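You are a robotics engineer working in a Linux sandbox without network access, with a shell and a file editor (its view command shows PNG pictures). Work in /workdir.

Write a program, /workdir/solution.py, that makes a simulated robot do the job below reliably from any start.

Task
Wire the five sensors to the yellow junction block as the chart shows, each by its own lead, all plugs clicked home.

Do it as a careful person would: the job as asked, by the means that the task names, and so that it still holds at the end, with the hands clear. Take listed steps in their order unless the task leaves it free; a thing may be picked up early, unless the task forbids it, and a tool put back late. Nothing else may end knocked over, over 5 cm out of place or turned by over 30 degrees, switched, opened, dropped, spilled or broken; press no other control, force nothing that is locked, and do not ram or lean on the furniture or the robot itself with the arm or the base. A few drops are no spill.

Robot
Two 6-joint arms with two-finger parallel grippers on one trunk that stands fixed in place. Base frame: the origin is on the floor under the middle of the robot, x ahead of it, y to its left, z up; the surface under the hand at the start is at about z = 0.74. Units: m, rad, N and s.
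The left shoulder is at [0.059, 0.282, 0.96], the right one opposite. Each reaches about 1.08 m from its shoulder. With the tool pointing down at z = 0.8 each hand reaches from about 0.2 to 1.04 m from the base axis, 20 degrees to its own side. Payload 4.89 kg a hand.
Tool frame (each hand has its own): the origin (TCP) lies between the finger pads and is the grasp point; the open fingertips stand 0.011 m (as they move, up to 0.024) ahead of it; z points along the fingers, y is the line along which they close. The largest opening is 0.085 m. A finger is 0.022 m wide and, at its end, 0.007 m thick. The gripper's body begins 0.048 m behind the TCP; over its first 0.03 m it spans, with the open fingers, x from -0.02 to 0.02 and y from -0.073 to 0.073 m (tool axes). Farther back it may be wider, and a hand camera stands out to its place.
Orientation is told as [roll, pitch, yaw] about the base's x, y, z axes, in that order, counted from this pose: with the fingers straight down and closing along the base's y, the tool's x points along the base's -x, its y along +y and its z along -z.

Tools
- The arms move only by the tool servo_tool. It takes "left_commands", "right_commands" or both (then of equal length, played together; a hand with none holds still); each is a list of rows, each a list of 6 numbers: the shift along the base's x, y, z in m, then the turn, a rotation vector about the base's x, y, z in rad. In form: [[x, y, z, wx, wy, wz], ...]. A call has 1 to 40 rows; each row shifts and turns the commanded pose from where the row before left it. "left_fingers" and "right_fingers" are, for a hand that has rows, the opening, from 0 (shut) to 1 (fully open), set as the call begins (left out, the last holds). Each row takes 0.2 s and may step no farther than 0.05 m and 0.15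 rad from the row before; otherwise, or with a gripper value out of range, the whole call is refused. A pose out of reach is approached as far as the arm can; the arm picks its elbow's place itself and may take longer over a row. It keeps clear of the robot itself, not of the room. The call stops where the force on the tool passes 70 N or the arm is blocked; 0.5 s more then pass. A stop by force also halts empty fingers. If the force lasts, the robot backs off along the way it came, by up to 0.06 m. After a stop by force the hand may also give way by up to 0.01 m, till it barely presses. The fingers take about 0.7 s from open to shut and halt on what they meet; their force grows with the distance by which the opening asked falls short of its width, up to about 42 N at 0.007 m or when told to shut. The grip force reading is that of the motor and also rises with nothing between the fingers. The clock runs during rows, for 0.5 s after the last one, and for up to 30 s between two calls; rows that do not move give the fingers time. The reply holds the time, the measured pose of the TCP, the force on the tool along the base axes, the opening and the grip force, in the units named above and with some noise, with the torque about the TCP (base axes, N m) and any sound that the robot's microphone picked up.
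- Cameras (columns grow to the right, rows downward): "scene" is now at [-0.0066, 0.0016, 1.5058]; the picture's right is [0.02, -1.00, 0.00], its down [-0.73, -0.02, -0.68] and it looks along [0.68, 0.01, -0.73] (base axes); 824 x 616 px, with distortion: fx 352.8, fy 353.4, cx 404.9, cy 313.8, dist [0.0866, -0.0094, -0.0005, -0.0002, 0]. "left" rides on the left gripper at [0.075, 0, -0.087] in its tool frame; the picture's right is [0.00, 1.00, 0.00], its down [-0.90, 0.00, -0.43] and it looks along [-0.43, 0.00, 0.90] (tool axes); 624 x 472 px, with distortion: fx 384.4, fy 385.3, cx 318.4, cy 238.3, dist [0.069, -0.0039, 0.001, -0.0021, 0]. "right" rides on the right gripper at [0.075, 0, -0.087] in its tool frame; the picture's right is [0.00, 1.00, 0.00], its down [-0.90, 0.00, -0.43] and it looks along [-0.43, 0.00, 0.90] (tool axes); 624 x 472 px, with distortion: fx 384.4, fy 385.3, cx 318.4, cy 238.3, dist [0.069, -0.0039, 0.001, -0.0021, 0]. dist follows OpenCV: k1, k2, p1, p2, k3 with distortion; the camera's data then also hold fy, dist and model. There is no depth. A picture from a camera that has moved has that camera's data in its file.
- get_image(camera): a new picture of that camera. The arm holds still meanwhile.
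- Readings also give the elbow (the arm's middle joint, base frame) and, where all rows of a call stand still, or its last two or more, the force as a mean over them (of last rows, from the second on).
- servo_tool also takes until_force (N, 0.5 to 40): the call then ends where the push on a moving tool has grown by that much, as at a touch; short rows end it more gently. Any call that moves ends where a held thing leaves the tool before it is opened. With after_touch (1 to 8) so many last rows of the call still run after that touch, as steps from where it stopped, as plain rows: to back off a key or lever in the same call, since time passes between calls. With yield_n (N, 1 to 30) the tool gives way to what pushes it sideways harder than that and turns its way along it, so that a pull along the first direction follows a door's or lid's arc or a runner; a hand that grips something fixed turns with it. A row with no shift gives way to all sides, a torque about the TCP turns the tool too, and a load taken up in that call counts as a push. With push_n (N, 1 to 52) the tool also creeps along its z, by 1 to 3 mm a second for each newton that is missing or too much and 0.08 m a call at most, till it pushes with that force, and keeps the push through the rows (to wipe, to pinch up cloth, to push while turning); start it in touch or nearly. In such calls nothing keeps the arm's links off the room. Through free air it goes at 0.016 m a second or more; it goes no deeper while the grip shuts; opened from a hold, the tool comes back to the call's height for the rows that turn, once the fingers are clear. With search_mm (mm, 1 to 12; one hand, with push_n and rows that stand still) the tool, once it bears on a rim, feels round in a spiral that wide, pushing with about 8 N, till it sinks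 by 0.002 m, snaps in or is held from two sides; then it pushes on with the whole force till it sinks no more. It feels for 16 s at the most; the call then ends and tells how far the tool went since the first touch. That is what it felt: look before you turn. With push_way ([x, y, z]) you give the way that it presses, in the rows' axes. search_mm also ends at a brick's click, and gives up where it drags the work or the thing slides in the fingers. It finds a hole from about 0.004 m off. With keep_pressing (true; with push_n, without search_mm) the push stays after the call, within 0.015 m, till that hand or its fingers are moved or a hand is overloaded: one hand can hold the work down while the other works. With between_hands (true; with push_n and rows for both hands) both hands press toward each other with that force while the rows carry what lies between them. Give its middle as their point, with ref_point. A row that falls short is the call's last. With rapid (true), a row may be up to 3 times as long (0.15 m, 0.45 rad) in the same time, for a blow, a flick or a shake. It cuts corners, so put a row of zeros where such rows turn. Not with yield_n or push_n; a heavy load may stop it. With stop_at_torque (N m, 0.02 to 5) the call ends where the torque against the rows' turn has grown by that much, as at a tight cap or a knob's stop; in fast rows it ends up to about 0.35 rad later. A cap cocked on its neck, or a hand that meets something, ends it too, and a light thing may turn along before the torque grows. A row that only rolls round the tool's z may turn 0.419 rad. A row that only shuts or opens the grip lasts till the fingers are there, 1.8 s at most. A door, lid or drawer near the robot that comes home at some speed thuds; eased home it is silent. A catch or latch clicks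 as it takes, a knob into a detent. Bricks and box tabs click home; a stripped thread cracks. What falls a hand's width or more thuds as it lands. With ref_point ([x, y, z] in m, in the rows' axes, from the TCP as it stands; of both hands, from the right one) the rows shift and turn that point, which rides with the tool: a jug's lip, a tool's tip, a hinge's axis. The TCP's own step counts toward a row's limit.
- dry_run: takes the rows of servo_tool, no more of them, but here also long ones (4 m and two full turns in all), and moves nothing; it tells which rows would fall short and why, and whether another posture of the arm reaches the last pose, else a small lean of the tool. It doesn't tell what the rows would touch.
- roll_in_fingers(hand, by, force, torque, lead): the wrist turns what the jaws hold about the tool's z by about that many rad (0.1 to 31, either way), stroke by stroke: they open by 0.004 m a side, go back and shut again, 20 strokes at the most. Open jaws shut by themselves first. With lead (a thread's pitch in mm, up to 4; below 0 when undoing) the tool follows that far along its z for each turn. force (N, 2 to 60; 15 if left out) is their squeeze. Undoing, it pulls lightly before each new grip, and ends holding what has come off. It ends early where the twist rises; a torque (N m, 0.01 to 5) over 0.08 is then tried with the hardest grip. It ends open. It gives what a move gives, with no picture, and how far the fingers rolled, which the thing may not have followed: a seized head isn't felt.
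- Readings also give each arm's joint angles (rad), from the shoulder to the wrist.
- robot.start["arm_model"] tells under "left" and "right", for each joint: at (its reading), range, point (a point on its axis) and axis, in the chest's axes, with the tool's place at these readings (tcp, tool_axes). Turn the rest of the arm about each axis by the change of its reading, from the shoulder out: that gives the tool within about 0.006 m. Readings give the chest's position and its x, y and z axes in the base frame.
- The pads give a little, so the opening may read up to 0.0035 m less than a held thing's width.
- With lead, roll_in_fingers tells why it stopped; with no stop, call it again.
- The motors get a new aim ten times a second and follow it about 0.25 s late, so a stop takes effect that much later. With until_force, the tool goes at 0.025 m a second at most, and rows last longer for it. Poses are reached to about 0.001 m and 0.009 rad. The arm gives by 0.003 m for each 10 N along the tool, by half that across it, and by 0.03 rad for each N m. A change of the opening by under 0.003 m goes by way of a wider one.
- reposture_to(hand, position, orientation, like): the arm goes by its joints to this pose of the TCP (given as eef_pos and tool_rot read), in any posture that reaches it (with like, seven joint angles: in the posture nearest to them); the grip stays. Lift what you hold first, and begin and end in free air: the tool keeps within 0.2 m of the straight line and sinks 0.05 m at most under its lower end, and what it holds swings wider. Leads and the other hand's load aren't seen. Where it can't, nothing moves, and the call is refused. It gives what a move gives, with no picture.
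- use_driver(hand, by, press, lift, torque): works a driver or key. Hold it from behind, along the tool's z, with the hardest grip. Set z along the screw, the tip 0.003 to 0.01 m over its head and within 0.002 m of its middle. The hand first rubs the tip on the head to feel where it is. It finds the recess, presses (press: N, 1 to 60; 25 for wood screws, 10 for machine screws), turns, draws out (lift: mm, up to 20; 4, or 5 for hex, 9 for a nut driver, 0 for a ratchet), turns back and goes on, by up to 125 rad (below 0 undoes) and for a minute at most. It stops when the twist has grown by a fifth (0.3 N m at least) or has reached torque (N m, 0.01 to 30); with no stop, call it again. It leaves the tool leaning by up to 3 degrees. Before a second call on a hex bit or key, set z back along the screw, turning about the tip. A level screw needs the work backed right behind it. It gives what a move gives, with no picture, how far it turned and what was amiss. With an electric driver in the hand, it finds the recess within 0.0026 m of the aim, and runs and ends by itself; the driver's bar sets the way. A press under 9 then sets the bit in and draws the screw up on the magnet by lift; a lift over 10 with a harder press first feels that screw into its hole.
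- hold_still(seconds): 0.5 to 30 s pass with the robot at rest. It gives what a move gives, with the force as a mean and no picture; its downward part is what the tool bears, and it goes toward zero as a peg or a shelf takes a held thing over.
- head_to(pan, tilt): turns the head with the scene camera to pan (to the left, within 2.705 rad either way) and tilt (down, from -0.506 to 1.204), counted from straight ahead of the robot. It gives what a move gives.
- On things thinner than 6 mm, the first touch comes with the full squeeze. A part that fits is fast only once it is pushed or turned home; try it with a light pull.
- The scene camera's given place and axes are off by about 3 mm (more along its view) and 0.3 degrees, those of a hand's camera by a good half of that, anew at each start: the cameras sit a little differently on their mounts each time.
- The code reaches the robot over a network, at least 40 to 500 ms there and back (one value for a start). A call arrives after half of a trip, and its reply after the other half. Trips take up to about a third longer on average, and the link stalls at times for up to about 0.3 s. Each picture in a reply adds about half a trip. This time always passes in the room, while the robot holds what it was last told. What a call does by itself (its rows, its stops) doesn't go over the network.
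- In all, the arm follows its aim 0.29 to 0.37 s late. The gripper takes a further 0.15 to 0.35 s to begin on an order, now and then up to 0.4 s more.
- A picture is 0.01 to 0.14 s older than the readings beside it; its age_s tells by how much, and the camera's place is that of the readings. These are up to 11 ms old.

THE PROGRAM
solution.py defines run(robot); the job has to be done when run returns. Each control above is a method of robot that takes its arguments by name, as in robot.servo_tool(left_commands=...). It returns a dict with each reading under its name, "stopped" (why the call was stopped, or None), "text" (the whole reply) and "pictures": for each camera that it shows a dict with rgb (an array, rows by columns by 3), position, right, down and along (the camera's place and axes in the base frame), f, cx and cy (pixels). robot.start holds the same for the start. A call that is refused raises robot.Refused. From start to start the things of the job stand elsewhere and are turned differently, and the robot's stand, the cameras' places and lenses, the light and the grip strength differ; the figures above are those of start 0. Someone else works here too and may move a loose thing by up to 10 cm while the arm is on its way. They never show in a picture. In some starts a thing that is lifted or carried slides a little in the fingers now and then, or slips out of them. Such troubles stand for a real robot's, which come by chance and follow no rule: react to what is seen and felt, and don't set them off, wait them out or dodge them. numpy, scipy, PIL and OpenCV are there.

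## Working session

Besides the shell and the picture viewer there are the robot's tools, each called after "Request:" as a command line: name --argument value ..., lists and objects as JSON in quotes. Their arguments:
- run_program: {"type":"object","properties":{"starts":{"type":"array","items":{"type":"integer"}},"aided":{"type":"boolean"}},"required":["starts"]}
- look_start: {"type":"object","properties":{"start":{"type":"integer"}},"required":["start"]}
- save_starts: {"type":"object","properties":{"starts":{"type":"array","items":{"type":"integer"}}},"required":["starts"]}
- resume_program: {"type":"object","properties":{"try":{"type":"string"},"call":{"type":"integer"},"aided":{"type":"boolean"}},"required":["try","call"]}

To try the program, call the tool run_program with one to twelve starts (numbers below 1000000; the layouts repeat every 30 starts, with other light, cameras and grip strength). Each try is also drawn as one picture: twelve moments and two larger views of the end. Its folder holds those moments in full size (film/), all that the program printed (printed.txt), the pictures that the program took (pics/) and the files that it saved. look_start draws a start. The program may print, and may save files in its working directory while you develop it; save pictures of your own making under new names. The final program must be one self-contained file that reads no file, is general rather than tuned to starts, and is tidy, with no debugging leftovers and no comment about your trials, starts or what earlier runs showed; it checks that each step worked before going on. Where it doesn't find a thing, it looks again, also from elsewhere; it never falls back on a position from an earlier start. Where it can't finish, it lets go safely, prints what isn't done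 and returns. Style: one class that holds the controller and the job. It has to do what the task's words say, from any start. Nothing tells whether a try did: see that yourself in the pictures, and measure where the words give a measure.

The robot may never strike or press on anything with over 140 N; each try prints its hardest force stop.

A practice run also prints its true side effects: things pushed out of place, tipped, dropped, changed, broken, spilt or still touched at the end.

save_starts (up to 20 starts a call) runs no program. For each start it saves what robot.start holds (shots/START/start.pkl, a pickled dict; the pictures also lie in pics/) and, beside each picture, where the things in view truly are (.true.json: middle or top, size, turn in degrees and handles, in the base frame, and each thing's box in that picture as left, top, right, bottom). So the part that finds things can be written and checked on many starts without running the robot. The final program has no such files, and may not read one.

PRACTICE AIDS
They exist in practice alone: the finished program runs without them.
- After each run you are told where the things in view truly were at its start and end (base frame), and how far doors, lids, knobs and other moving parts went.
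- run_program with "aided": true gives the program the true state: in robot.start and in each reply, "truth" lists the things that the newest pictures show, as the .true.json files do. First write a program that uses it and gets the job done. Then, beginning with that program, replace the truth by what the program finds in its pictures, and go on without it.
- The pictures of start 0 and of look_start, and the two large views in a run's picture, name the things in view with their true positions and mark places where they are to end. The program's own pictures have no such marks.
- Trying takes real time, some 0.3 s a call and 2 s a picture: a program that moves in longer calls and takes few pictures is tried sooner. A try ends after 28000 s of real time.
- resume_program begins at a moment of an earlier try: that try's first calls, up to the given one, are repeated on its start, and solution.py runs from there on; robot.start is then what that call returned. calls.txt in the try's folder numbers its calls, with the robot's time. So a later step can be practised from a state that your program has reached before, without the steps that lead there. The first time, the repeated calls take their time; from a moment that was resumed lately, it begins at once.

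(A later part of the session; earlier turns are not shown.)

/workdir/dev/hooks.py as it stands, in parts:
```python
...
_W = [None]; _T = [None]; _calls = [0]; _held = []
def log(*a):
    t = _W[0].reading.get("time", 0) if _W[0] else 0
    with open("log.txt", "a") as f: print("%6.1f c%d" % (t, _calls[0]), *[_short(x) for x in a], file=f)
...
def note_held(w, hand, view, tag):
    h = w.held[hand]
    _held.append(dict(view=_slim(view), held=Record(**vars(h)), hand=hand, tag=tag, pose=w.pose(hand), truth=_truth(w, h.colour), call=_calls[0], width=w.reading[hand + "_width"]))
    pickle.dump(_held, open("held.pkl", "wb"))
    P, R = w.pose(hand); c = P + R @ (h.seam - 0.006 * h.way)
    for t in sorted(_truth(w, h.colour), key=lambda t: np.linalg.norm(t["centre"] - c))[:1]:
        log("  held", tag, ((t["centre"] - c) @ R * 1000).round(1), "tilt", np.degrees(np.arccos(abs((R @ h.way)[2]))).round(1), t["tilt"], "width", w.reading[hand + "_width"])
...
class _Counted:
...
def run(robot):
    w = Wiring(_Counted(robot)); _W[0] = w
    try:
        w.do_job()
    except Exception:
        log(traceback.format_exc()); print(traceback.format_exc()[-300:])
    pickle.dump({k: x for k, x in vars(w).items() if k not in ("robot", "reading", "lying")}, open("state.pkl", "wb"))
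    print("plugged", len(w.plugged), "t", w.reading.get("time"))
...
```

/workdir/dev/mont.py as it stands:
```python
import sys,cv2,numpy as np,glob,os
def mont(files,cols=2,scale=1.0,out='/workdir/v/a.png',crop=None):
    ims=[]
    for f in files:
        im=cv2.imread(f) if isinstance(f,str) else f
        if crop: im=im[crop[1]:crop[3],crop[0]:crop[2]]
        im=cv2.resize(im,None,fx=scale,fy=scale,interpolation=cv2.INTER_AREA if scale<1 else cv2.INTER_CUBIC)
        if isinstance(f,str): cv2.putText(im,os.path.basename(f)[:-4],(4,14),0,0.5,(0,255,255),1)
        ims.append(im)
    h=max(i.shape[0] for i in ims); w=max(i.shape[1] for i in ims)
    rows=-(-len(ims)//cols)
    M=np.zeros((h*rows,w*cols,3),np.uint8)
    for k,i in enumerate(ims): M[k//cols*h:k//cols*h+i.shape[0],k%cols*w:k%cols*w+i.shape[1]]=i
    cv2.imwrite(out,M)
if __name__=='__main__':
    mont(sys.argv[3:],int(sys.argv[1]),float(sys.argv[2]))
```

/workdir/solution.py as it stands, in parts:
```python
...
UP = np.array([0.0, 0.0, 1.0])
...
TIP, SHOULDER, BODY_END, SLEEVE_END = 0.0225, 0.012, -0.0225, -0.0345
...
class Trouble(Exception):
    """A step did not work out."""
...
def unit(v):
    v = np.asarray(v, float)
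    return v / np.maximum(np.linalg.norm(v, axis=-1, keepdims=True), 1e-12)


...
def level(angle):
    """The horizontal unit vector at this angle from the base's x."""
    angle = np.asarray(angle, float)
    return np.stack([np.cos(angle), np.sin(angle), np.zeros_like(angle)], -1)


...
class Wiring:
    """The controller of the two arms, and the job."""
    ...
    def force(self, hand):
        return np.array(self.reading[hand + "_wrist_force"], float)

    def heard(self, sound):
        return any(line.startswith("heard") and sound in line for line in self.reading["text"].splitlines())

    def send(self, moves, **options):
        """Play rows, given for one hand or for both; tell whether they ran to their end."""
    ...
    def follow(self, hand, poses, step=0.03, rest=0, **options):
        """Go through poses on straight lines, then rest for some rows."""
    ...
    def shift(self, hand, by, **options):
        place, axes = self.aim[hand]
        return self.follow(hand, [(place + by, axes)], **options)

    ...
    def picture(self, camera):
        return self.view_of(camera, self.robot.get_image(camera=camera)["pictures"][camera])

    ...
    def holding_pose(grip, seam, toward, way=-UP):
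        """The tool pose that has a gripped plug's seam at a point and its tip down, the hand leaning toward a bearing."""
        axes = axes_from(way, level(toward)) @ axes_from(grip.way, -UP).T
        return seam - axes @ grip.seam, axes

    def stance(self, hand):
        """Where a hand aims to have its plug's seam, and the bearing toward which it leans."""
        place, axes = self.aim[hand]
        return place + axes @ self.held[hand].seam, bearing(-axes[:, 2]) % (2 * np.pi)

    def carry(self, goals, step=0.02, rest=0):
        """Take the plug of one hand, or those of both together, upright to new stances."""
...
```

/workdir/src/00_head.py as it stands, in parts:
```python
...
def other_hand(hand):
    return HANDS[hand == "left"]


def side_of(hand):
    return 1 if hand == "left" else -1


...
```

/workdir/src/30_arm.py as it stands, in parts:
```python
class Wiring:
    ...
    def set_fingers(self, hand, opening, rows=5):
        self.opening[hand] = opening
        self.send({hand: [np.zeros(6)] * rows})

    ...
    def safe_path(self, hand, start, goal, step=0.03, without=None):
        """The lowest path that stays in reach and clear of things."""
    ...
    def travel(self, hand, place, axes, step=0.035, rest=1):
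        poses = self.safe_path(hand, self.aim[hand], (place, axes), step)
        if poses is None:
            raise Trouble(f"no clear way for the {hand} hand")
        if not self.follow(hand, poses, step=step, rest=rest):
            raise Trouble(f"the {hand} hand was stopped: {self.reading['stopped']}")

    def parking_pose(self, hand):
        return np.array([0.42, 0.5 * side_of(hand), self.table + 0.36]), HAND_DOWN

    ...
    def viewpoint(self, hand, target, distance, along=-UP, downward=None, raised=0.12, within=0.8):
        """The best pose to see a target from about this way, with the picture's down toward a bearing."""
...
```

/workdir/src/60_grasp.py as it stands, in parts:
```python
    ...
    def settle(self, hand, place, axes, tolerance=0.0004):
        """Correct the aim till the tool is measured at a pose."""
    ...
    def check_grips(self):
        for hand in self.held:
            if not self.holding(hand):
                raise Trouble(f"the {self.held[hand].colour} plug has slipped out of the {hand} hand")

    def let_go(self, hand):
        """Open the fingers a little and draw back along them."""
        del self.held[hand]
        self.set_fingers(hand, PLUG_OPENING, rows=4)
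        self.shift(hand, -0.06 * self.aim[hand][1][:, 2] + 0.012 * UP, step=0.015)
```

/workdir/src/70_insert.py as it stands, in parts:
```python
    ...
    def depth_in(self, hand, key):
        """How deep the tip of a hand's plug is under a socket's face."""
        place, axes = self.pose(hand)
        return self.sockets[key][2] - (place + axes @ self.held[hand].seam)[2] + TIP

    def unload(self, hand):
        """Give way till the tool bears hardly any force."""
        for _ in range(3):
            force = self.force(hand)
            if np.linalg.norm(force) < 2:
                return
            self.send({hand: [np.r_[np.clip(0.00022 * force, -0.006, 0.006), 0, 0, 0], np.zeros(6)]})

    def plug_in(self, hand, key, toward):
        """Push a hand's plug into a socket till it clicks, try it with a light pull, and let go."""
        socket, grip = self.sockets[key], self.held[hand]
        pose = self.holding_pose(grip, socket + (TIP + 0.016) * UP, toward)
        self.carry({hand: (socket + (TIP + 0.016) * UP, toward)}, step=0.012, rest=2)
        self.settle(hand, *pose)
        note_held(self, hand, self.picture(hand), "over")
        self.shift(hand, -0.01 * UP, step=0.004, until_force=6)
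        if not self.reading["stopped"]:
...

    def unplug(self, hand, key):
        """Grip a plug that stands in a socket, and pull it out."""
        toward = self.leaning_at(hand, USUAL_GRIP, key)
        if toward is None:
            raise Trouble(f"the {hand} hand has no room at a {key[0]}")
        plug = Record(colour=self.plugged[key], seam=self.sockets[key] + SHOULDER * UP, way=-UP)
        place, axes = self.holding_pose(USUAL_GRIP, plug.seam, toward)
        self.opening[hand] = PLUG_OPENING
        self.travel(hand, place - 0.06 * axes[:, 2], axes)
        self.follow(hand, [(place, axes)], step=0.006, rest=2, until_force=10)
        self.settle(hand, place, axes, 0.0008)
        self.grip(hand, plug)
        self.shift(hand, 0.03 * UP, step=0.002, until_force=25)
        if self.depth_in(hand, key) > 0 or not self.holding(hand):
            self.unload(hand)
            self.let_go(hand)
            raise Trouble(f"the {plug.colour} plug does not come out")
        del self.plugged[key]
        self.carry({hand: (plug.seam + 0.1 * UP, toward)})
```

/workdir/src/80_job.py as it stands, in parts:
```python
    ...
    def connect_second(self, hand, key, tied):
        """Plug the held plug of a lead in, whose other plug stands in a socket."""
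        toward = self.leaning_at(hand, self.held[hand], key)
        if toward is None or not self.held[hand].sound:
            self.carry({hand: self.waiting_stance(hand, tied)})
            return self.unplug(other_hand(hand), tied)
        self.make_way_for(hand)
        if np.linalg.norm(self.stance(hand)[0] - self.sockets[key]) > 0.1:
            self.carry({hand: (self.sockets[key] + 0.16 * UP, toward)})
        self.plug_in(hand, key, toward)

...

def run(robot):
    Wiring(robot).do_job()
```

View /workdir/v/a.png

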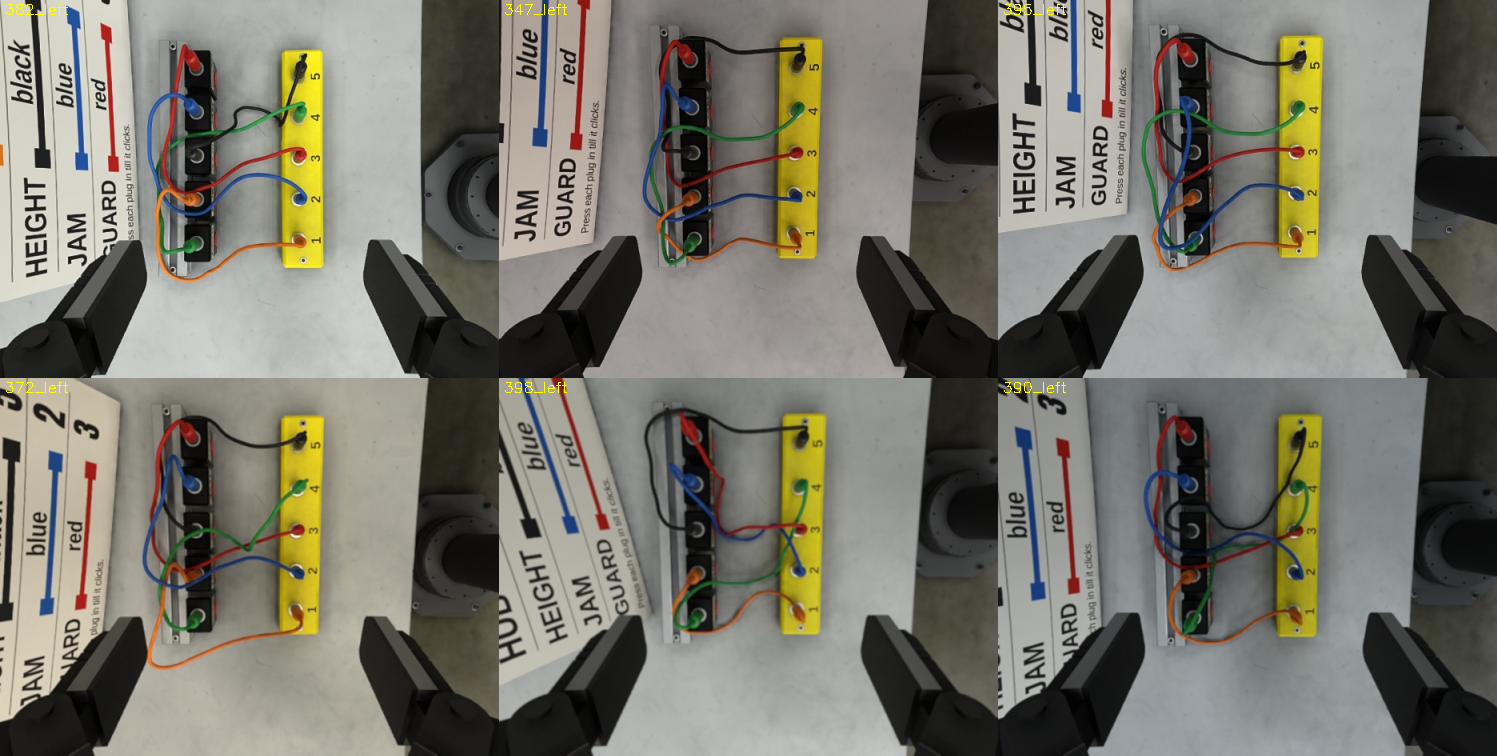

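```bash
cd /workdir; sed -n '111,113p' runs/022_start1/calls.txt; python - <<'E'
s=open('src/70_insert.py').read()
a=s.index("    def plug_in"); b=s.index("    def unplug")
s=s[:a]+'''    def sweep(self, hand, key, toward):
        """Circle over a socket with the plug's tip, to push cables off it."""
        turns = np.arange(0, 13, 0.6)
        ring = self.sockets[key] + (TIP + 0.0015) * UP + np.minimum(0.002 * turns, 0.018)[:, None] * level(turns)
        self.follow(hand, [self.holding_pose(self.held[hand], seam, toward) for seam in [*ring, ring[0]]], until_force=8)

    def push_home(self, hand, key):
        """Push a plug that touches its socket in, feeling round for the hole if need be; tell whether it clicked."""
        grip = self.held[hand]
        if self.depth_in(hand, key) > 0.003:
            self.shift(hand, -0.022 * UP, step=0.001, until_force=22)
        if not self.heard("snap") and self.depth_in(hand, key) < 0.006:
            tip = self.aim[hand][1] @ (grip.seam + TIP * grip.way)
            self.send({hand: [np.zeros(6)] * 5}, push_n=25, search_mm=7, push_way=[0, 0, -1], ref_point=tip.tolist())
            log("  searched", self.heard("snap"), self.depth_in(hand, key), self.force(hand))
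            if not self.heard("snap"):
                self.unload(hand)
                self.shift(hand, -0.012 * UP, step=0.001, until_force=22)
        return self.heard("snap")

    def plug_in(self, hand, key, toward):
        """Push a hand's plug into a socket till it clicks, try it with a light pull, and let go."""
        socket, grip = self.sockets[key], self.held[hand]
        pose = self.holding_pose(grip, socket + (TIP + 0.016) * UP, toward)
        self.carry({hand: (socket + (TIP + 0.016) * UP, toward)}, step=0.012, rest=2)
        self.settle(hand, *pose)
        note_held(self, hand, self.picture(hand), "over")
        if self.shift(hand, -0.013 * UP, step=0.004, until_force=6) and grip.failures:
            self.sweep(hand, key, toward)
        self.shift(hand, -0.014 * UP, step=0.001, until_force=6)
        log("  touch", round(self.depth_in(hand, key), 4), self.force(hand))
        self.check_grips()
        clicked = self.push_home(hand, key)
        log("  push", clicked, round(self.depth_in(hand, key), 4), self.force(hand), (self.stance(hand)[0] - socket)[:2].round(4))
        self.unload(hand)
        if not clicked or self.shift(hand, 0.008 * UP, step=0.001, until_force=4) or self.heard("pop"):
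            grip.failures += 1
            grip.sound = grip.failures < 3
            self.shift(hand, 0.03 * UP, step=0.003)
            raise Trouble(f"the {grip.colour} plug did not click home")
        self.unload(hand)
        self.plugged[key] = grip.colour
        self.let_go(hand)

'''+s[b:]
open('src/70_insert.py','w').write(s)

s=open('src/60_grasp.py').read()
s=s.replace('''        self.shift(hand, -0.06 * self.aim[hand][1][:, 2] + 0.012 * UP, step=0.015)''','''        self.shift(hand, -0.12 * self.aim[hand][1][:, 2] + 0.012 * UP, step=0.015, until_force=4)
        log("  back", self.reading["stopped"], self.force(hand))''')
open('src/60_grasp.py','w').write(s)

s=open('src/80_job.py').read()
s=s.replace('''        if np.linalg.norm(self.stance(hand)[0] - self.sockets[key]) > 0.1:
            self.carry({hand: (self.sockets[key] + 0.16 * UP, toward)})
''','''        if not self.held[hand].failures:
            seam = self.sockets[tied] + 0.24 * unit((self.sockets[key] - self.sockets[tied]) * [1, 1, 0]) + 0.21 * UP
            self.carry({hand: (seam, toward)})
            self.carry({hand: (self.sockets[key] + 0.16 * UP, toward)})
''')
open('src/80_job.py','w').write(s)

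s=open('dev/hooks.py').read()
s=s.replace('''def run(robot):
    w = Wiring(_Counted(robot)); _W[0] = w
''','''_snaps = {}
_next = Wiring.next_step
def _next_step(w, wiring):
    _snaps[_calls[0]] = pickle.dumps({k: x for k, x in vars(w).items() if k not in ("robot", "reading")})
    pickle.dump((wiring, _snaps), open("snaps.pkl", "wb"))
    return _next(w, wiring)
Wiring.next_step = _next_step
RESUME = None
def run(robot):
    if RESUME:
        w = Wiring.__new__(Wiring); w.robot = _Counted(robot); w.reading = robot.start; _W[0] = w
        wiring, snaps = pickle.load(open("/workdir/runs/%s/snaps.pkl" % RESUME[0], "rb"))
        vars(w).update(pickle.loads(snaps[RESUME[1]])); w.survey = lambda: wiring; _calls[0] = RESUME[1]
        w.reading = robot.hold_still(seconds=0.5); _calls[0] += 1
    else:
        w = Wiring(_Counted(robot)); _W[0] = w
''').replace('if k not in ("robot", "reading", "lying")}','if k not in ("robot", "reading", "survey")}').replace('if k not in ("robot", "reading")})','if k not in ("robot", "reading", "survey")})')
open('dev/hooks.py','w').write(s)
E
cat > build.sh <<'E'
#!/bin/bash
# ./build.sh [run call]  (resume from a step)
cd /workdir; cat src/*.py dev/hooks.py > solution.py
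[ -n "$1" ] && echo "RESUME = ('$1', $2)" >> solution.py
[ -f dev/extra.py ] && cat dev/extra.py >> solution.py
python -m py_compile solution.py && wc -l solution.py
E
cat > dev/sum.sh <<'E'
#!/bin/bash
# summary of the notable events in runs
for d in /workdir/runs/$1_start*; do echo "== $(basename $d) $(grep FETCH $d/log.txt | grep -oE 'colour=[a-z]+' | cut -c8-10 | tr '\n' ' ') $(cat $d/printed.txt 2>/dev/null | tail -1)"; grep -E "TROUBLE|  !|tight|Error|back [^N]|push False|missing" $d/log.txt | sed -E 's/ +/ /g' | cut -c1-${2:-130} | head -${3:-12}; done
E
chmod +x dev/sum.sh; ./build.sh; dev/sum.sh 022 | grep -v "push False"
```

```text
111 279.6 s servo_tool
112 279.8 s get_image
113 281.3 s servo_tool
1484 solution.py
== 022_start0 bla red gre ora blu  plugged 10 t 744.8
== 022_start1 red bla gre ora blu  plugged 10 t 777.2
 295.2 c119 ! ['heard: pop']
== 022_start10 bla red gre ora blu  plugged 10 t 918.0
== 022_start13 red gre bla bla blu ora  plugged 10 t 844.5
== 022_start17 gre red bla bla ora blu  plugged 10 t 899.1
== 022_start2 gre red bla ora blu ora  plugged 10 t 856.8
== 022_start3 bla red gre blu ora  plugged 10 t 807.0
== 022_start4 gre red bla bla ora blu  plugged 10 t 828.6
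 364.6 c146 ! stopped in row 8 (left hand): the held thing left the tool; the commanded pose is now the ['heard: thud']
 367.4 c146 TROUBLE the left hand was stopped: stopped in row 8 (left hand): the held thing left the tool; the commanded pose is n
== 022_start6 bla red gre ora blu  plugged 10 t 860.4
 737.0 c295 TROUBLE no clear way for the right hand
== 022_start7 gre red bla ora blu  plugged 10 t 814.1
 448.0 c178 ! ['heard: pop']
== 022_start8 bla red gre ora blu  plugged 10 t 806.3
== 022_start9 bla red gre ora blu  plugged 10 t 796.9
 726.2 c292 TROUBLE the blue plug did not click home
```

Request:
run_program --starts '[0,1,7,9,5,11]' --aided true

```text
start 0: the program ran to its end; ended at 794 s after 323 calls; force stops 0; side effects: none; picture: runs/023_start0/film.png
truly, at the start (base frame, m): green lead middle [0.666, 0.263, 0.743]; green plug middle [0.606, 0.153, 0.747], turned 155.0 degrees; green plug middle [0.65, 0.133, 0.747], turned -24.0 degrees; orange lead middle [0.733, -0.331, 0.743]; orange plug middle [0.723, -0.202, 0.747], turned -6.0 degrees; orange plug middle [0.771, -0.208, 0.747], turned -6.0 degrees; black lead middle [0.933, 0.364, 0.743]; black plug middle [0.868, 0.254, 0.747], turned 160.0 degrees; black plug middle [0.913, 0.237, 0.747], turned -20.0 degrees; blue lead middle [0.574, -0.32, 0.743]; blue plug middle [0.626, -0.202, 0.747], turned -35.0 degrees; blue plug middle [0.666, -0.23, 0.747], turned -34.0 degrees; red lead middle [0.769, 0.327, 0.743]; red plug middle [0.691, 0.225, 0.747], turned 153.0 degrees; red plug middle [0.734, 0.203, 0.747], turned -27.0 degrees
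truly, at the end (base frame, m): green lead middle [0.804, 0.027, 0.815]; green plug middle [0.85, 0.112, 0.819], turned 138.0 degrees; green plug middle [0.716, -0.056, 0.789], turned 96.0 degrees; orange lead middle [0.807, 0.116, 0.827]; orange plug middle [0.716, 0.112, 0.789], turned 105.0 degrees; orange plug middle [0.85, 0.056, 0.819], turned 1.0 degrees; black lead middle [0.796, -0.075, 0.806]; black plug middle [0.85, -0.001, 0.819], turned 128.0 degrees; black plug middle [0.716, -0.113, 0.789], turned 34.0 degrees; blue lead middle [0.782, 0.004, 0.829]; blue plug middle [0.716, 0.056, 0.789], turned 1.0 degrees; blue plug middle [0.85, -0.056, 0.819], turned -1.0 degrees; red lead middle [0.836, -0.018, 0.826]; red plug middle [0.85, -0.112, 0.819], turned 39.0 degrees; red plug middle [0.716, 0.0, 0.789], turned 124.0 degrees
plugged 10 t 794.0

start 1: the program ran to its end; ended at 806 s after 315 calls; force stops 0; side effects: none; picture: runs/023_start1/film.png
truly, at the start (base frame, m): green lead middle [0.549, 0.324, 0.743]; green plug middle [0.518, 0.199, 0.747], turned 176.0 degrees; green plug middle [0.566, 0.197, 0.747], turned -3.0 degrees; orange lead middle [0.731, -0.381, 0.745]; orange plug middle [0.677, -0.267, 0.747], turned 32.0 degrees; orange plug middle [0.719, -0.262, 0.748], turned -162.0 degrees; black lead middle [0.834, 0.327, 0.743]; black plug middle [0.773, 0.214, 0.747], turned 162.0 degrees; black plug middle [0.818, 0.199, 0.747], turned -18.0 degrees; blue lead middle [0.604, -0.33, 0.743]; blue plug middle [0.531, -0.219, 0.747], turned 26.0 degrees; blue plug middle [0.578, -0.209, 0.747], turned -158.0 degrees; red lead middle [0.617, 0.364, 0.743]; red plug middle [0.604, 0.236, 0.747], turned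 -175.0 degrees; red plug middle [0.652, 0.24, 0.747], turned 5.0 degrees; wiring chart middle [0.937, -0.09, 0.873], turned -97.0 degrees
truly, at the end (base frame, m): green lead middle [0.713, 0.008, 0.834]; green plug middle [0.75, 0.112, 0.819], turned 131.0 degrees; green plug middle [0.616, -0.056, 0.789], turned -21.0 degrees; orange lead middle [0.712, 0.132, 0.829]; orange plug middle [0.75, 0.056, 0.819], turned -93.0 degrees; orange plug middle [0.615, 0.113, 0.789], turned -115.0 degrees; black lead middle [0.684, -0.051, 0.802]; black plug middle [0.75, 0.0, 0.819], turned 124.0 degrees; black plug middle [0.616, -0.112, 0.789], turned 88.0 degrees; blue lead middle [0.707, 0.013, 0.833]; blue plug middle [0.75, -0.056, 0.819], turned 4.0 degrees; blue plug middle [0.616, 0.056, 0.789], turned 169.0 degrees; red lead middle [0.687, 0.034, 0.783]; red plug middle [0.671, -0.105, 0.748], turned 145.0 degrees; red plug middle [0.616, 0.001, 0.79], turned 123.0 degrees
plugged 10 t 806.0

start 7: the program ran to its end; ended at 839 s after 315 calls; force stops 0; side effects: none; picture: runs/023_start7/film.png
truly, at the start (base frame, m): green lead middle [0.479, 0.361, 0.743]; green plug middle [0.497, 0.234, 0.747], turned -162.0 degrees; green plug middle [0.542, 0.25, 0.747], turned 19.0 degrees; orange lead middle [0.634, -0.271, 0.743]; orange plug middle [0.682, -0.152, 0.747], turned -33.0 degrees; orange plug middle [0.722, -0.178, 0.747], turned -32.0 degrees; black lead middle [0.701, 0.313, 0.743]; black plug middle [0.715, 0.188, 0.747], turned -177.0 degrees; black plug middle [0.762, 0.197, 0.747], turned 19.0 degrees; blue lead middle [0.485, -0.317, 0.743]; blue plug middle [0.531, -0.197, 0.747], turned -32.0 degrees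; blue plug middle [0.572, -0.223, 0.747], turned 148.0 degrees; red lead middle [0.68, 0.395, 0.745]; red plug middle [0.587, 0.311, 0.747], turned 149.0 degrees; red plug middle [0.665, 0.255, 0.748], turned 177.0 degrees
truly, at the end (base frame, m): green lead middle [0.736, 0.011, 0.828]; green plug middle [0.616, -0.056, 0.789], turned 70.0 degrees; green plug middle [0.75, 0.112, 0.819], turned 147.0 degrees; orange lead middle [0.729, 0.121, 0.813]; orange plug middle [0.616, 0.112, 0.789], turned 91.0 degrees; orange plug middle [0.75, 0.056, 0.819], turned 88.0 degrees; black lead middle [0.71, -0.093, 0.827]; black plug middle [0.75, 0.0, 0.819], turned 123.0 degrees; black plug middle [0.616, -0.112, 0.789], turned -5.0 degrees; blue lead middle [0.702, 0.016, 0.831]; blue plug middle [0.616, 0.055, 0.789], turned 80.0 degrees; blue plug middle [0.75, -0.056, 0.819], turned 1.0 degrees; red lead middle [0.739, -0.019, 0.833]; red plug middle [0.75, -0.112, 0.819], turned 51.0 degrees; red plug middle [0.616, 0.0, 0.789], turned 110.0 degrees
plugged 10 t 839.4

start 9: the program ran to its end; ended at 798 s after 310 calls; force stops 0; side effects: none; picture: runs/023_start9/film.png
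truly, at the start (base frame, m): green lead middle [0.646, 0.39, 0.743]; green plug middle [0.604, 0.269, 0.747], turned 171.0 degrees; green plug middle [0.652, 0.262, 0.747], turned -8.0 degrees; orange lead middle [0.799, -0.334, 0.743]; orange plug middle [0.789, -0.206, 0.747], turned -6.0 degrees; orange plug middle [0.837, -0.211, 0.747], turned -6.0 degrees; black lead middle [0.776, 0.432, 0.745]; black plug middle [0.826, 0.313, 0.748], turned 21.0 degrees; black plug middle [0.862, 0.339, 0.747], turned 33.0 degrees; blue lead middle [0.634, -0.294, 0.743]; blue plug middle [0.675, -0.172, 0.747], turned -29.0 degrees; blue plug middle [0.717, -0.196, 0.747], turned 150.0 degrees; red lead middle [0.759, 0.373, 0.743]; red plug middle [0.727, 0.248, 0.747], turned 0.0 degrees; red plug middle [0.776, 0.246, 0.747], turned -3.0 degrees
truly, at the end (base frame, m): green lead middle [0.784, 0.093, 0.807]; green plug middle [0.851, 0.162, 0.819], turned 137.0 degrees; green plug middle [0.716, -0.006, 0.789], turned 93.0 degrees; orange lead middle [0.828, 0.173, 0.812]; orange plug middle [0.716, 0.162, 0.789], turned 109.0 degrees; orange plug middle [0.85, 0.107, 0.819], turned 84.0 degrees; black lead middle [0.723, 0.027, 0.839]; black plug middle [0.715, -0.062, 0.79], turned -39.0 degrees; black plug middle [0.782, 0.01, 0.748], turned 18.0 degrees; blue lead middle [0.783, 0.046, 0.845]; blue plug middle [0.716, 0.106, 0.789], turned 7.0 degrees; blue plug middle [0.849, -0.006, 0.819], turned 6.0 degrees; red lead middle [0.83, 0.048, 0.839]; red plug middle [0.85, -0.062, 0.821], turned 76.0 degrees; red plug middle [0.716, 0.051, 0.789], turned 125.0 degrees
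plugged 10 t 798.4

start 5: the program ran to its end; ended at 859 s after 322 calls; force stops 0; side effects: none; picture: runs/023_start5/film.png
truly, at the start (base frame, m): green lead middle [0.672, 0.23, 0.743]; green plug middle [0.676, 0.102, 0.747], turned -168.0 degrees; green plug middle [0.723, 0.112, 0.747], turned 13.0 degrees; orange lead middle [0.916, -0.437, 0.743]; orange plug middle [0.87, -0.317, 0.747], turned 11.0 degrees; orange plug middle [0.917, -0.308, 0.747], turned 11.0 degrees; black lead middle [0.906, 0.249, 0.743]; black plug middle [0.864, 0.128, 0.747], turned 171.0 degrees; black plug middle [0.912, 0.121, 0.747], turned -8.0 degrees; blue lead middle [0.679, -0.466, 0.743]; blue plug middle [0.732, -0.349, 0.747], turned -35.0 degrees; blue plug middle [0.772, -0.377, 0.747], turned 145.0 degrees; red lead middle [0.793, 0.234, 0.743]; red plug middle [0.766, 0.108, 0.747], turned 179.0 degrees; red plug middle [0.814, 0.107, 0.747], turned -1.0 degrees
truly, at the end (base frame, m): green lead middle [0.886, -0.089, 0.825]; green plug middle [0.766, -0.156, 0.789], turned 48.0 degrees; green plug middle [0.9, 0.012, 0.819], turned 135.0 degrees; orange lead middle [0.84, -0.022, 0.81]; orange plug middle [0.901, -0.044, 0.819], turned 4.0 degrees; orange plug middle [0.766, 0.012, 0.789], turned 127.0 degrees; black lead middle [0.834, -0.136, 0.806]; black plug middle [0.9, -0.1, 0.819], turned 124.0 degrees; black plug middle [0.766, -0.212, 0.789], turned 91.0 degrees; blue lead middle [0.859, -0.078, 0.808]; blue plug middle [0.766, -0.044, 0.789], turned 134.0 degrees; blue plug middle [0.901, -0.156, 0.819], turned 2.0 degrees; red lead middle [0.855, -0.136, 0.807]; red plug middle [0.766, -0.101, 0.789],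 turned 124.0 degrees; red plug middle [0.9, -0.212, 0.819], turned 79.0 degrees
plugged 10 t 859.0

start 11: the program ran to its end; ended at 942 s after 338 calls; force stops 0; side effects: none; picture: runs/023_start11/film.png
truly, at the start (base frame, m): green lead middle [0.7, 0.368, 0.743]; green plug middle [0.652, 0.249, 0.747], turned 168.0 degrees; green plug middle [0.7, 0.24, 0.747], turned -11.0 degrees; orange lead middle [0.867, -0.315, 0.743]; orange plug middle [0.821, -0.195, 0.747], turned 11.0 degrees; orange plug middle [0.868, -0.187, 0.747], turned 11.0 degrees; black lead middle [0.982, 0.344, 0.743]; black plug middle [0.912, 0.236, 0.747], turned 157.0 degrees; black plug middle [0.956, 0.218, 0.747], turned -22.0 degrees; blue lead middle [0.699, -0.353, 0.743]; blue plug middle [0.713, -0.225, 0.747], turned -17.0 degrees; blue plug middle [0.759, -0.239, 0.747], turned 163.0 degrees; red lead middle [0.791, 0.381, 0.743]; red plug middle [0.797, 0.253, 0.747], turned -166.0 degrees; red plug middle [0.844, 0.265, 0.747], turned 14.0 degrees
truly, at the end (base frame, m): green lead middle [0.888, 0.002, 0.831]; green plug middle [0.767, -0.056, 0.789], turned 29.0 degrees; green plug middle [0.9, 0.112, 0.819], turned 141.0 degrees; orange lead middle [0.846, 0.088, 0.81]; orange plug middle [0.9, 0.056, 0.819], turned -2.0 degrees; orange plug middle [0.766, 0.112, 0.789], turned 154.0 degrees; black lead middle [0.843, -0.067, 0.802]; black plug middle [0.9, 0.0, 0.819], turned 116.0 degrees; black plug middle [0.766, -0.112, 0.789], turned 31.0 degrees; blue lead middle [0.86, 0.025, 0.83]; blue plug middle [0.766, 0.056, 0.789], turned 93.0 degrees; blue plug middle [0.9, -0.056, 0.819], turned 3.0 degrees; red lead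 middle [0.885, -0.022, 0.822]; red plug middle [0.899, -0.112, 0.819], turned 82.0 degrees; red plug middle [0.766, 0.0, 0.789], turned 125.0 degrees
plugged 10 t 941.7
```

```bash
cd /workdir; dev/sum.sh 023; grep -B6 -A1 pop runs/023_start{1,9}/log.txt | cut -d/ -f2- | cut -c8-130; python dev/mont.py 3 0.8 $(for s in 0 1 7 9 5 11; do ls runs/023_start$s/pics/*left.png | tail -1; done)
```

```text
== 023_start0 bla red gre ora blu  plugged 10 t 794.0
== 023_start1 red bla gre ora blu  plugged 10 t 806.0
 303.0 c114 ! ['heard: pop']
== 023_start11 red bla gre blu ora  plugged 10 t 941.7
 679.1 c242 push False 0.0079 [ 0.6 -0.5 2.1] [0.0011 0.0007]
 686.3 c246 TROUBLE the blue plug did not click home
== 023_start5 red gre bla ora blu  plugged 10 t 859.0
== 023_start7 gre red bla ora blu  plugged 10 t 839.4
== 023_start9 gre red bla ora blu  plugged 10 t 798.4
 752.9 c293 back stopped in row 7 (right hand): the force on the tool changed by as much as was asked; the commanded pose now lies
 752.9 c294 ! ['heard: pop']
rt1/log.txt- 282.5 c106   held over [ 0.7 -0.3  0.7] tilt 0.4 0 width 0.0148
rt1/log.txt- 287.6 c108   touch 0.0047 [ 0.5 -0.9  1. ]
rt1/log.txt- 292.4 c109   push True 0.0109 [ 1.4 -1.8  1.5] [-0.0004  0.001 ]
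rt1/log.txt- 303.0 c113   back None [-0.2 -1.1 -0.5]
rt1/log.txt- 303.0 c113 STEP black ['right'] True
rt1/log.txt- 303.0 c113   leaning right ('port', 4) 22.5 0.0124 0.0777
rt1/log.txt: 303.0 c114    !  ['heard: pop']
rt1/log.txt- 317.4 c121   held over [ 0.  -0.1 -0.4] tilt 0.3 1 width 0.0147

rt9/log.txt- 734.8 c287   held over [-0.5  0.1  1. ] tilt 0.1 1 width 0.0149
rt9/log.txt- 740.0 c289   touch 0.0067 [ 0.5  0.5 -0.1]
rt9/log.txt- 745.0 c290   push True 0.0126 [ 1.1 -0.3  0.7] [-0.0002  0.0003]
rt9/log.txt- 752.9 c293   back stopped in row 7 (right hand): the force on the tool changed by as much as was asked; the co
rt9/log.txt- 752.9 c293 STEP blue ['left'] True
rt9/log.txt- 752.9 c293   leaning left ('port', 1) 60.0 0.0081 0.1121
rt9/log.txt: 752.9 c294    !  ['heard: pop']
rt9/log.txt- 767.8 c301   held over [0.2 0.3 1.1] tilt 0.4 1 width 0.0147
```

View /workdir/v/a.png

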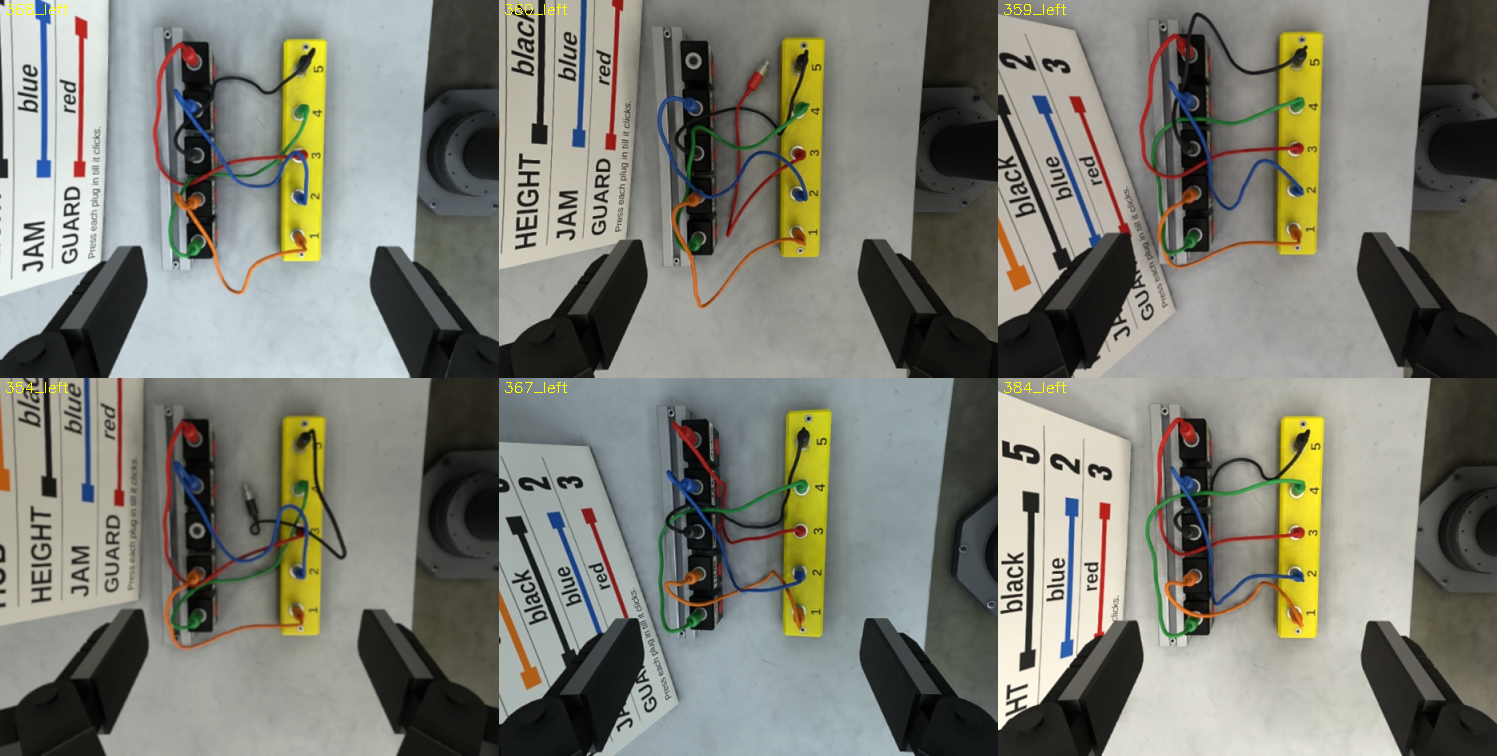

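```bash
cd /workdir; cat > solution.py <<'E'
def run(robot):
    robot.head_to(pan=0.0, tilt=0.75)
    for c in ("left", "right", "scene"):
        robot.get_image(camera=c)
E
```

```text
(no output)
```

Request:
resume_program --try "023_start1" --call 113

```text
start 1: the program ran to its end; ended at 312 s after 4 calls; force stops 0; side effects: none; picture: runs/024_start1/film.png
truly, at the start (base frame, m): green lead middle [0.549, 0.324, 0.743]; green plug middle [0.518, 0.199, 0.747], turned 176.0 degrees; green plug middle [0.566, 0.197, 0.747], turned -3.0 degrees; orange lead middle [0.731, -0.381, 0.745]; orange plug middle [0.677, -0.267, 0.747], turned 32.0 degrees; orange plug middle [0.719, -0.262, 0.748], turned -162.0 degrees; black lead middle [0.834, 0.327, 0.743]; black plug middle [0.773, 0.214, 0.747], turned 162.0 degrees; black plug middle [0.818, 0.199, 0.747], turned -18.0 degrees; blue lead middle [0.604, -0.33, 0.743]; blue plug middle [0.531, -0.219, 0.747], turned 26.0 degrees; blue plug middle [0.578, -0.209, 0.747], turned -158.0 degrees; red lead middle [0.617, 0.364, 0.743]; red plug middle [0.604, 0.236, 0.747], turned -175.0 degrees; red plug middle [0.652, 0.24, 0.747], turned 5.0 degrees; wiring chart middle [0.937, -0.09, 0.873], turned -97.0 degrees
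truly, at the end (base frame, m): green lead middle [0.549, 0.324, 0.743]; green plug middle [0.518, 0.199, 0.747], turned 176.0 degrees; green plug middle [0.566, 0.197, 0.747], turned -3.0 degrees; orange lead middle [0.731, -0.381, 0.745]; orange plug middle [0.677, -0.267, 0.747], turned 32.0 degrees; orange plug middle [0.719, -0.262, 0.748], turned -162.0 degrees; black lead middle [0.834, 0.327, 0.743]; black plug middle [0.773, 0.214, 0.747], turned 162.0 degrees; black plug middle [0.818, 0.199, 0.747], turned -18.0 degrees; blue lead middle [0.604, -0.33, 0.743]; blue plug middle [0.531, -0.219, 0.747], turned 26.0 degrees; blue plug middle [0.578, -0.209, 0.747], turned -158.0 degrees; red lead middle [0.762, -0.01, 0.828]; red plug middle [0.75, -0.111, 0.819], turned 48.0 degrees; red plug middle [0.685, -0.031, 0.748], turned 20.0 degrees; wiring chart middle [0.937, -0.09, 0.873], turned -97.0 degrees
```

Request:
resume_program --try "023_start9" --call 293

```text
start 9: the program ran to its end; ended at 758 s after 4 calls; force stops 0; side effects: none; picture: runs/025_start9/film.png
truly, at the start (base frame, m): green lead middle [0.646, 0.39, 0.743]; green plug middle [0.604, 0.269, 0.747], turned 171.0 degrees; green plug middle [0.652, 0.262, 0.747], turned -8.0 degrees; orange lead middle [0.799, -0.334, 0.743]; orange plug middle [0.789, -0.206, 0.747], turned -6.0 degrees; orange plug middle [0.837, -0.211, 0.747], turned -6.0 degrees; black lead middle [0.776, 0.432, 0.745]; black plug middle [0.826, 0.313, 0.748], turned 21.0 degrees; black plug middle [0.862, 0.339, 0.747], turned 33.0 degrees; blue lead middle [0.634, -0.294, 0.743]; blue plug middle [0.675, -0.172, 0.747], turned -29.0 degrees; blue plug middle [0.717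, -0.196, 0.747], turned 150.0 degrees; red lead middle [0.759, 0.373, 0.743]; red plug middle [0.727, 0.248, 0.747], turned 0.0 degrees; red plug middle [0.776, 0.246, 0.747], turned -3.0 degrees
truly, at the end (base frame, m): green lead middle [0.783, 0.096, 0.807]; green plug middle [0.851, 0.162, 0.819], turned 136.0 degrees; green plug middle [0.716, -0.006, 0.789], turned 92.0 degrees; orange lead middle [0.81, 0.079, 0.811]; orange plug middle [0.716, 0.162, 0.789], turned 107.0 degrees; orange plug middle [0.766, -0.045, 0.747], turned -89.0 degrees; black lead middle [0.826, -0.033, 0.866]; black plug middle [0.716, -0.062, 0.789], turned -24.0 degrees; black plug middle [0.85, 0.049, 0.819], turned -58.0 degrees; blue lead middle [0.634, -0.294, 0.743]; blue plug middle [0.675, -0.172, 0.747], turned -29.0 degrees; blue plug middle [0.717, -0.196, 0.747], turned 150.0 degrees; red lead middle [0.829, 0.048, 0.84]; red plug middle [0.85, -0.061, 0.82], turned 74.0 degrees; red plug middle [0.716, 0.051, 0.789], turned 125.0 degrees; wiring chart middle [1.03, -0.064, 0.873], turned -94.0 degrees
```

```bash
cd /workdir; cat > dev/extra.py <<'E'
class _Done(Exception): pass
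def _shoot(w, hand):
    o = other_hand(hand); log("SNAG", hand, w.force(hand), w.reading[hand + "_wrist_torque"], w.pose(hand)[0] - w.centre)
    w.picture(hand)
    if o in w.held:
        del w.held[o]; w.set_fingers(o, 0.06)
    P, R = w.pose(hand); tgt = P + R @ [0.03, 0, -0.06]
    for b in (-0.3, 0.5, 1.3):
        f = w.viewpoint(o, tgt, 0.3, along=unit(-level(np.pi - side_of(o) * (np.pi / 2 - b)) - 0.35 * UP), downward=None, raised=0.0, within=0.6)
        try:
            w.travel(o, *f[1:]); w.picture(o)
        except Exception as e: log(repr(e))
    raise _Done()
_let_go = Wiring.let_go
def let_go(w, hand):
    _let_go(w, hand)
    if w.reading["stopped"]: _shoot(w, hand)
    if len(w.plugged) > 2 and len(w.plugged) % 2:
        poses = w.safe_path(hand, w.aim[hand], w.parking_pose(hand))
        if not w.follow(hand, poses[:len(poses) // 2 + 3], until_force=3): _shoot(w, hand)
Wiring.let_go = let_go
E
./build.sh
```

```text
1505 solution.py
```

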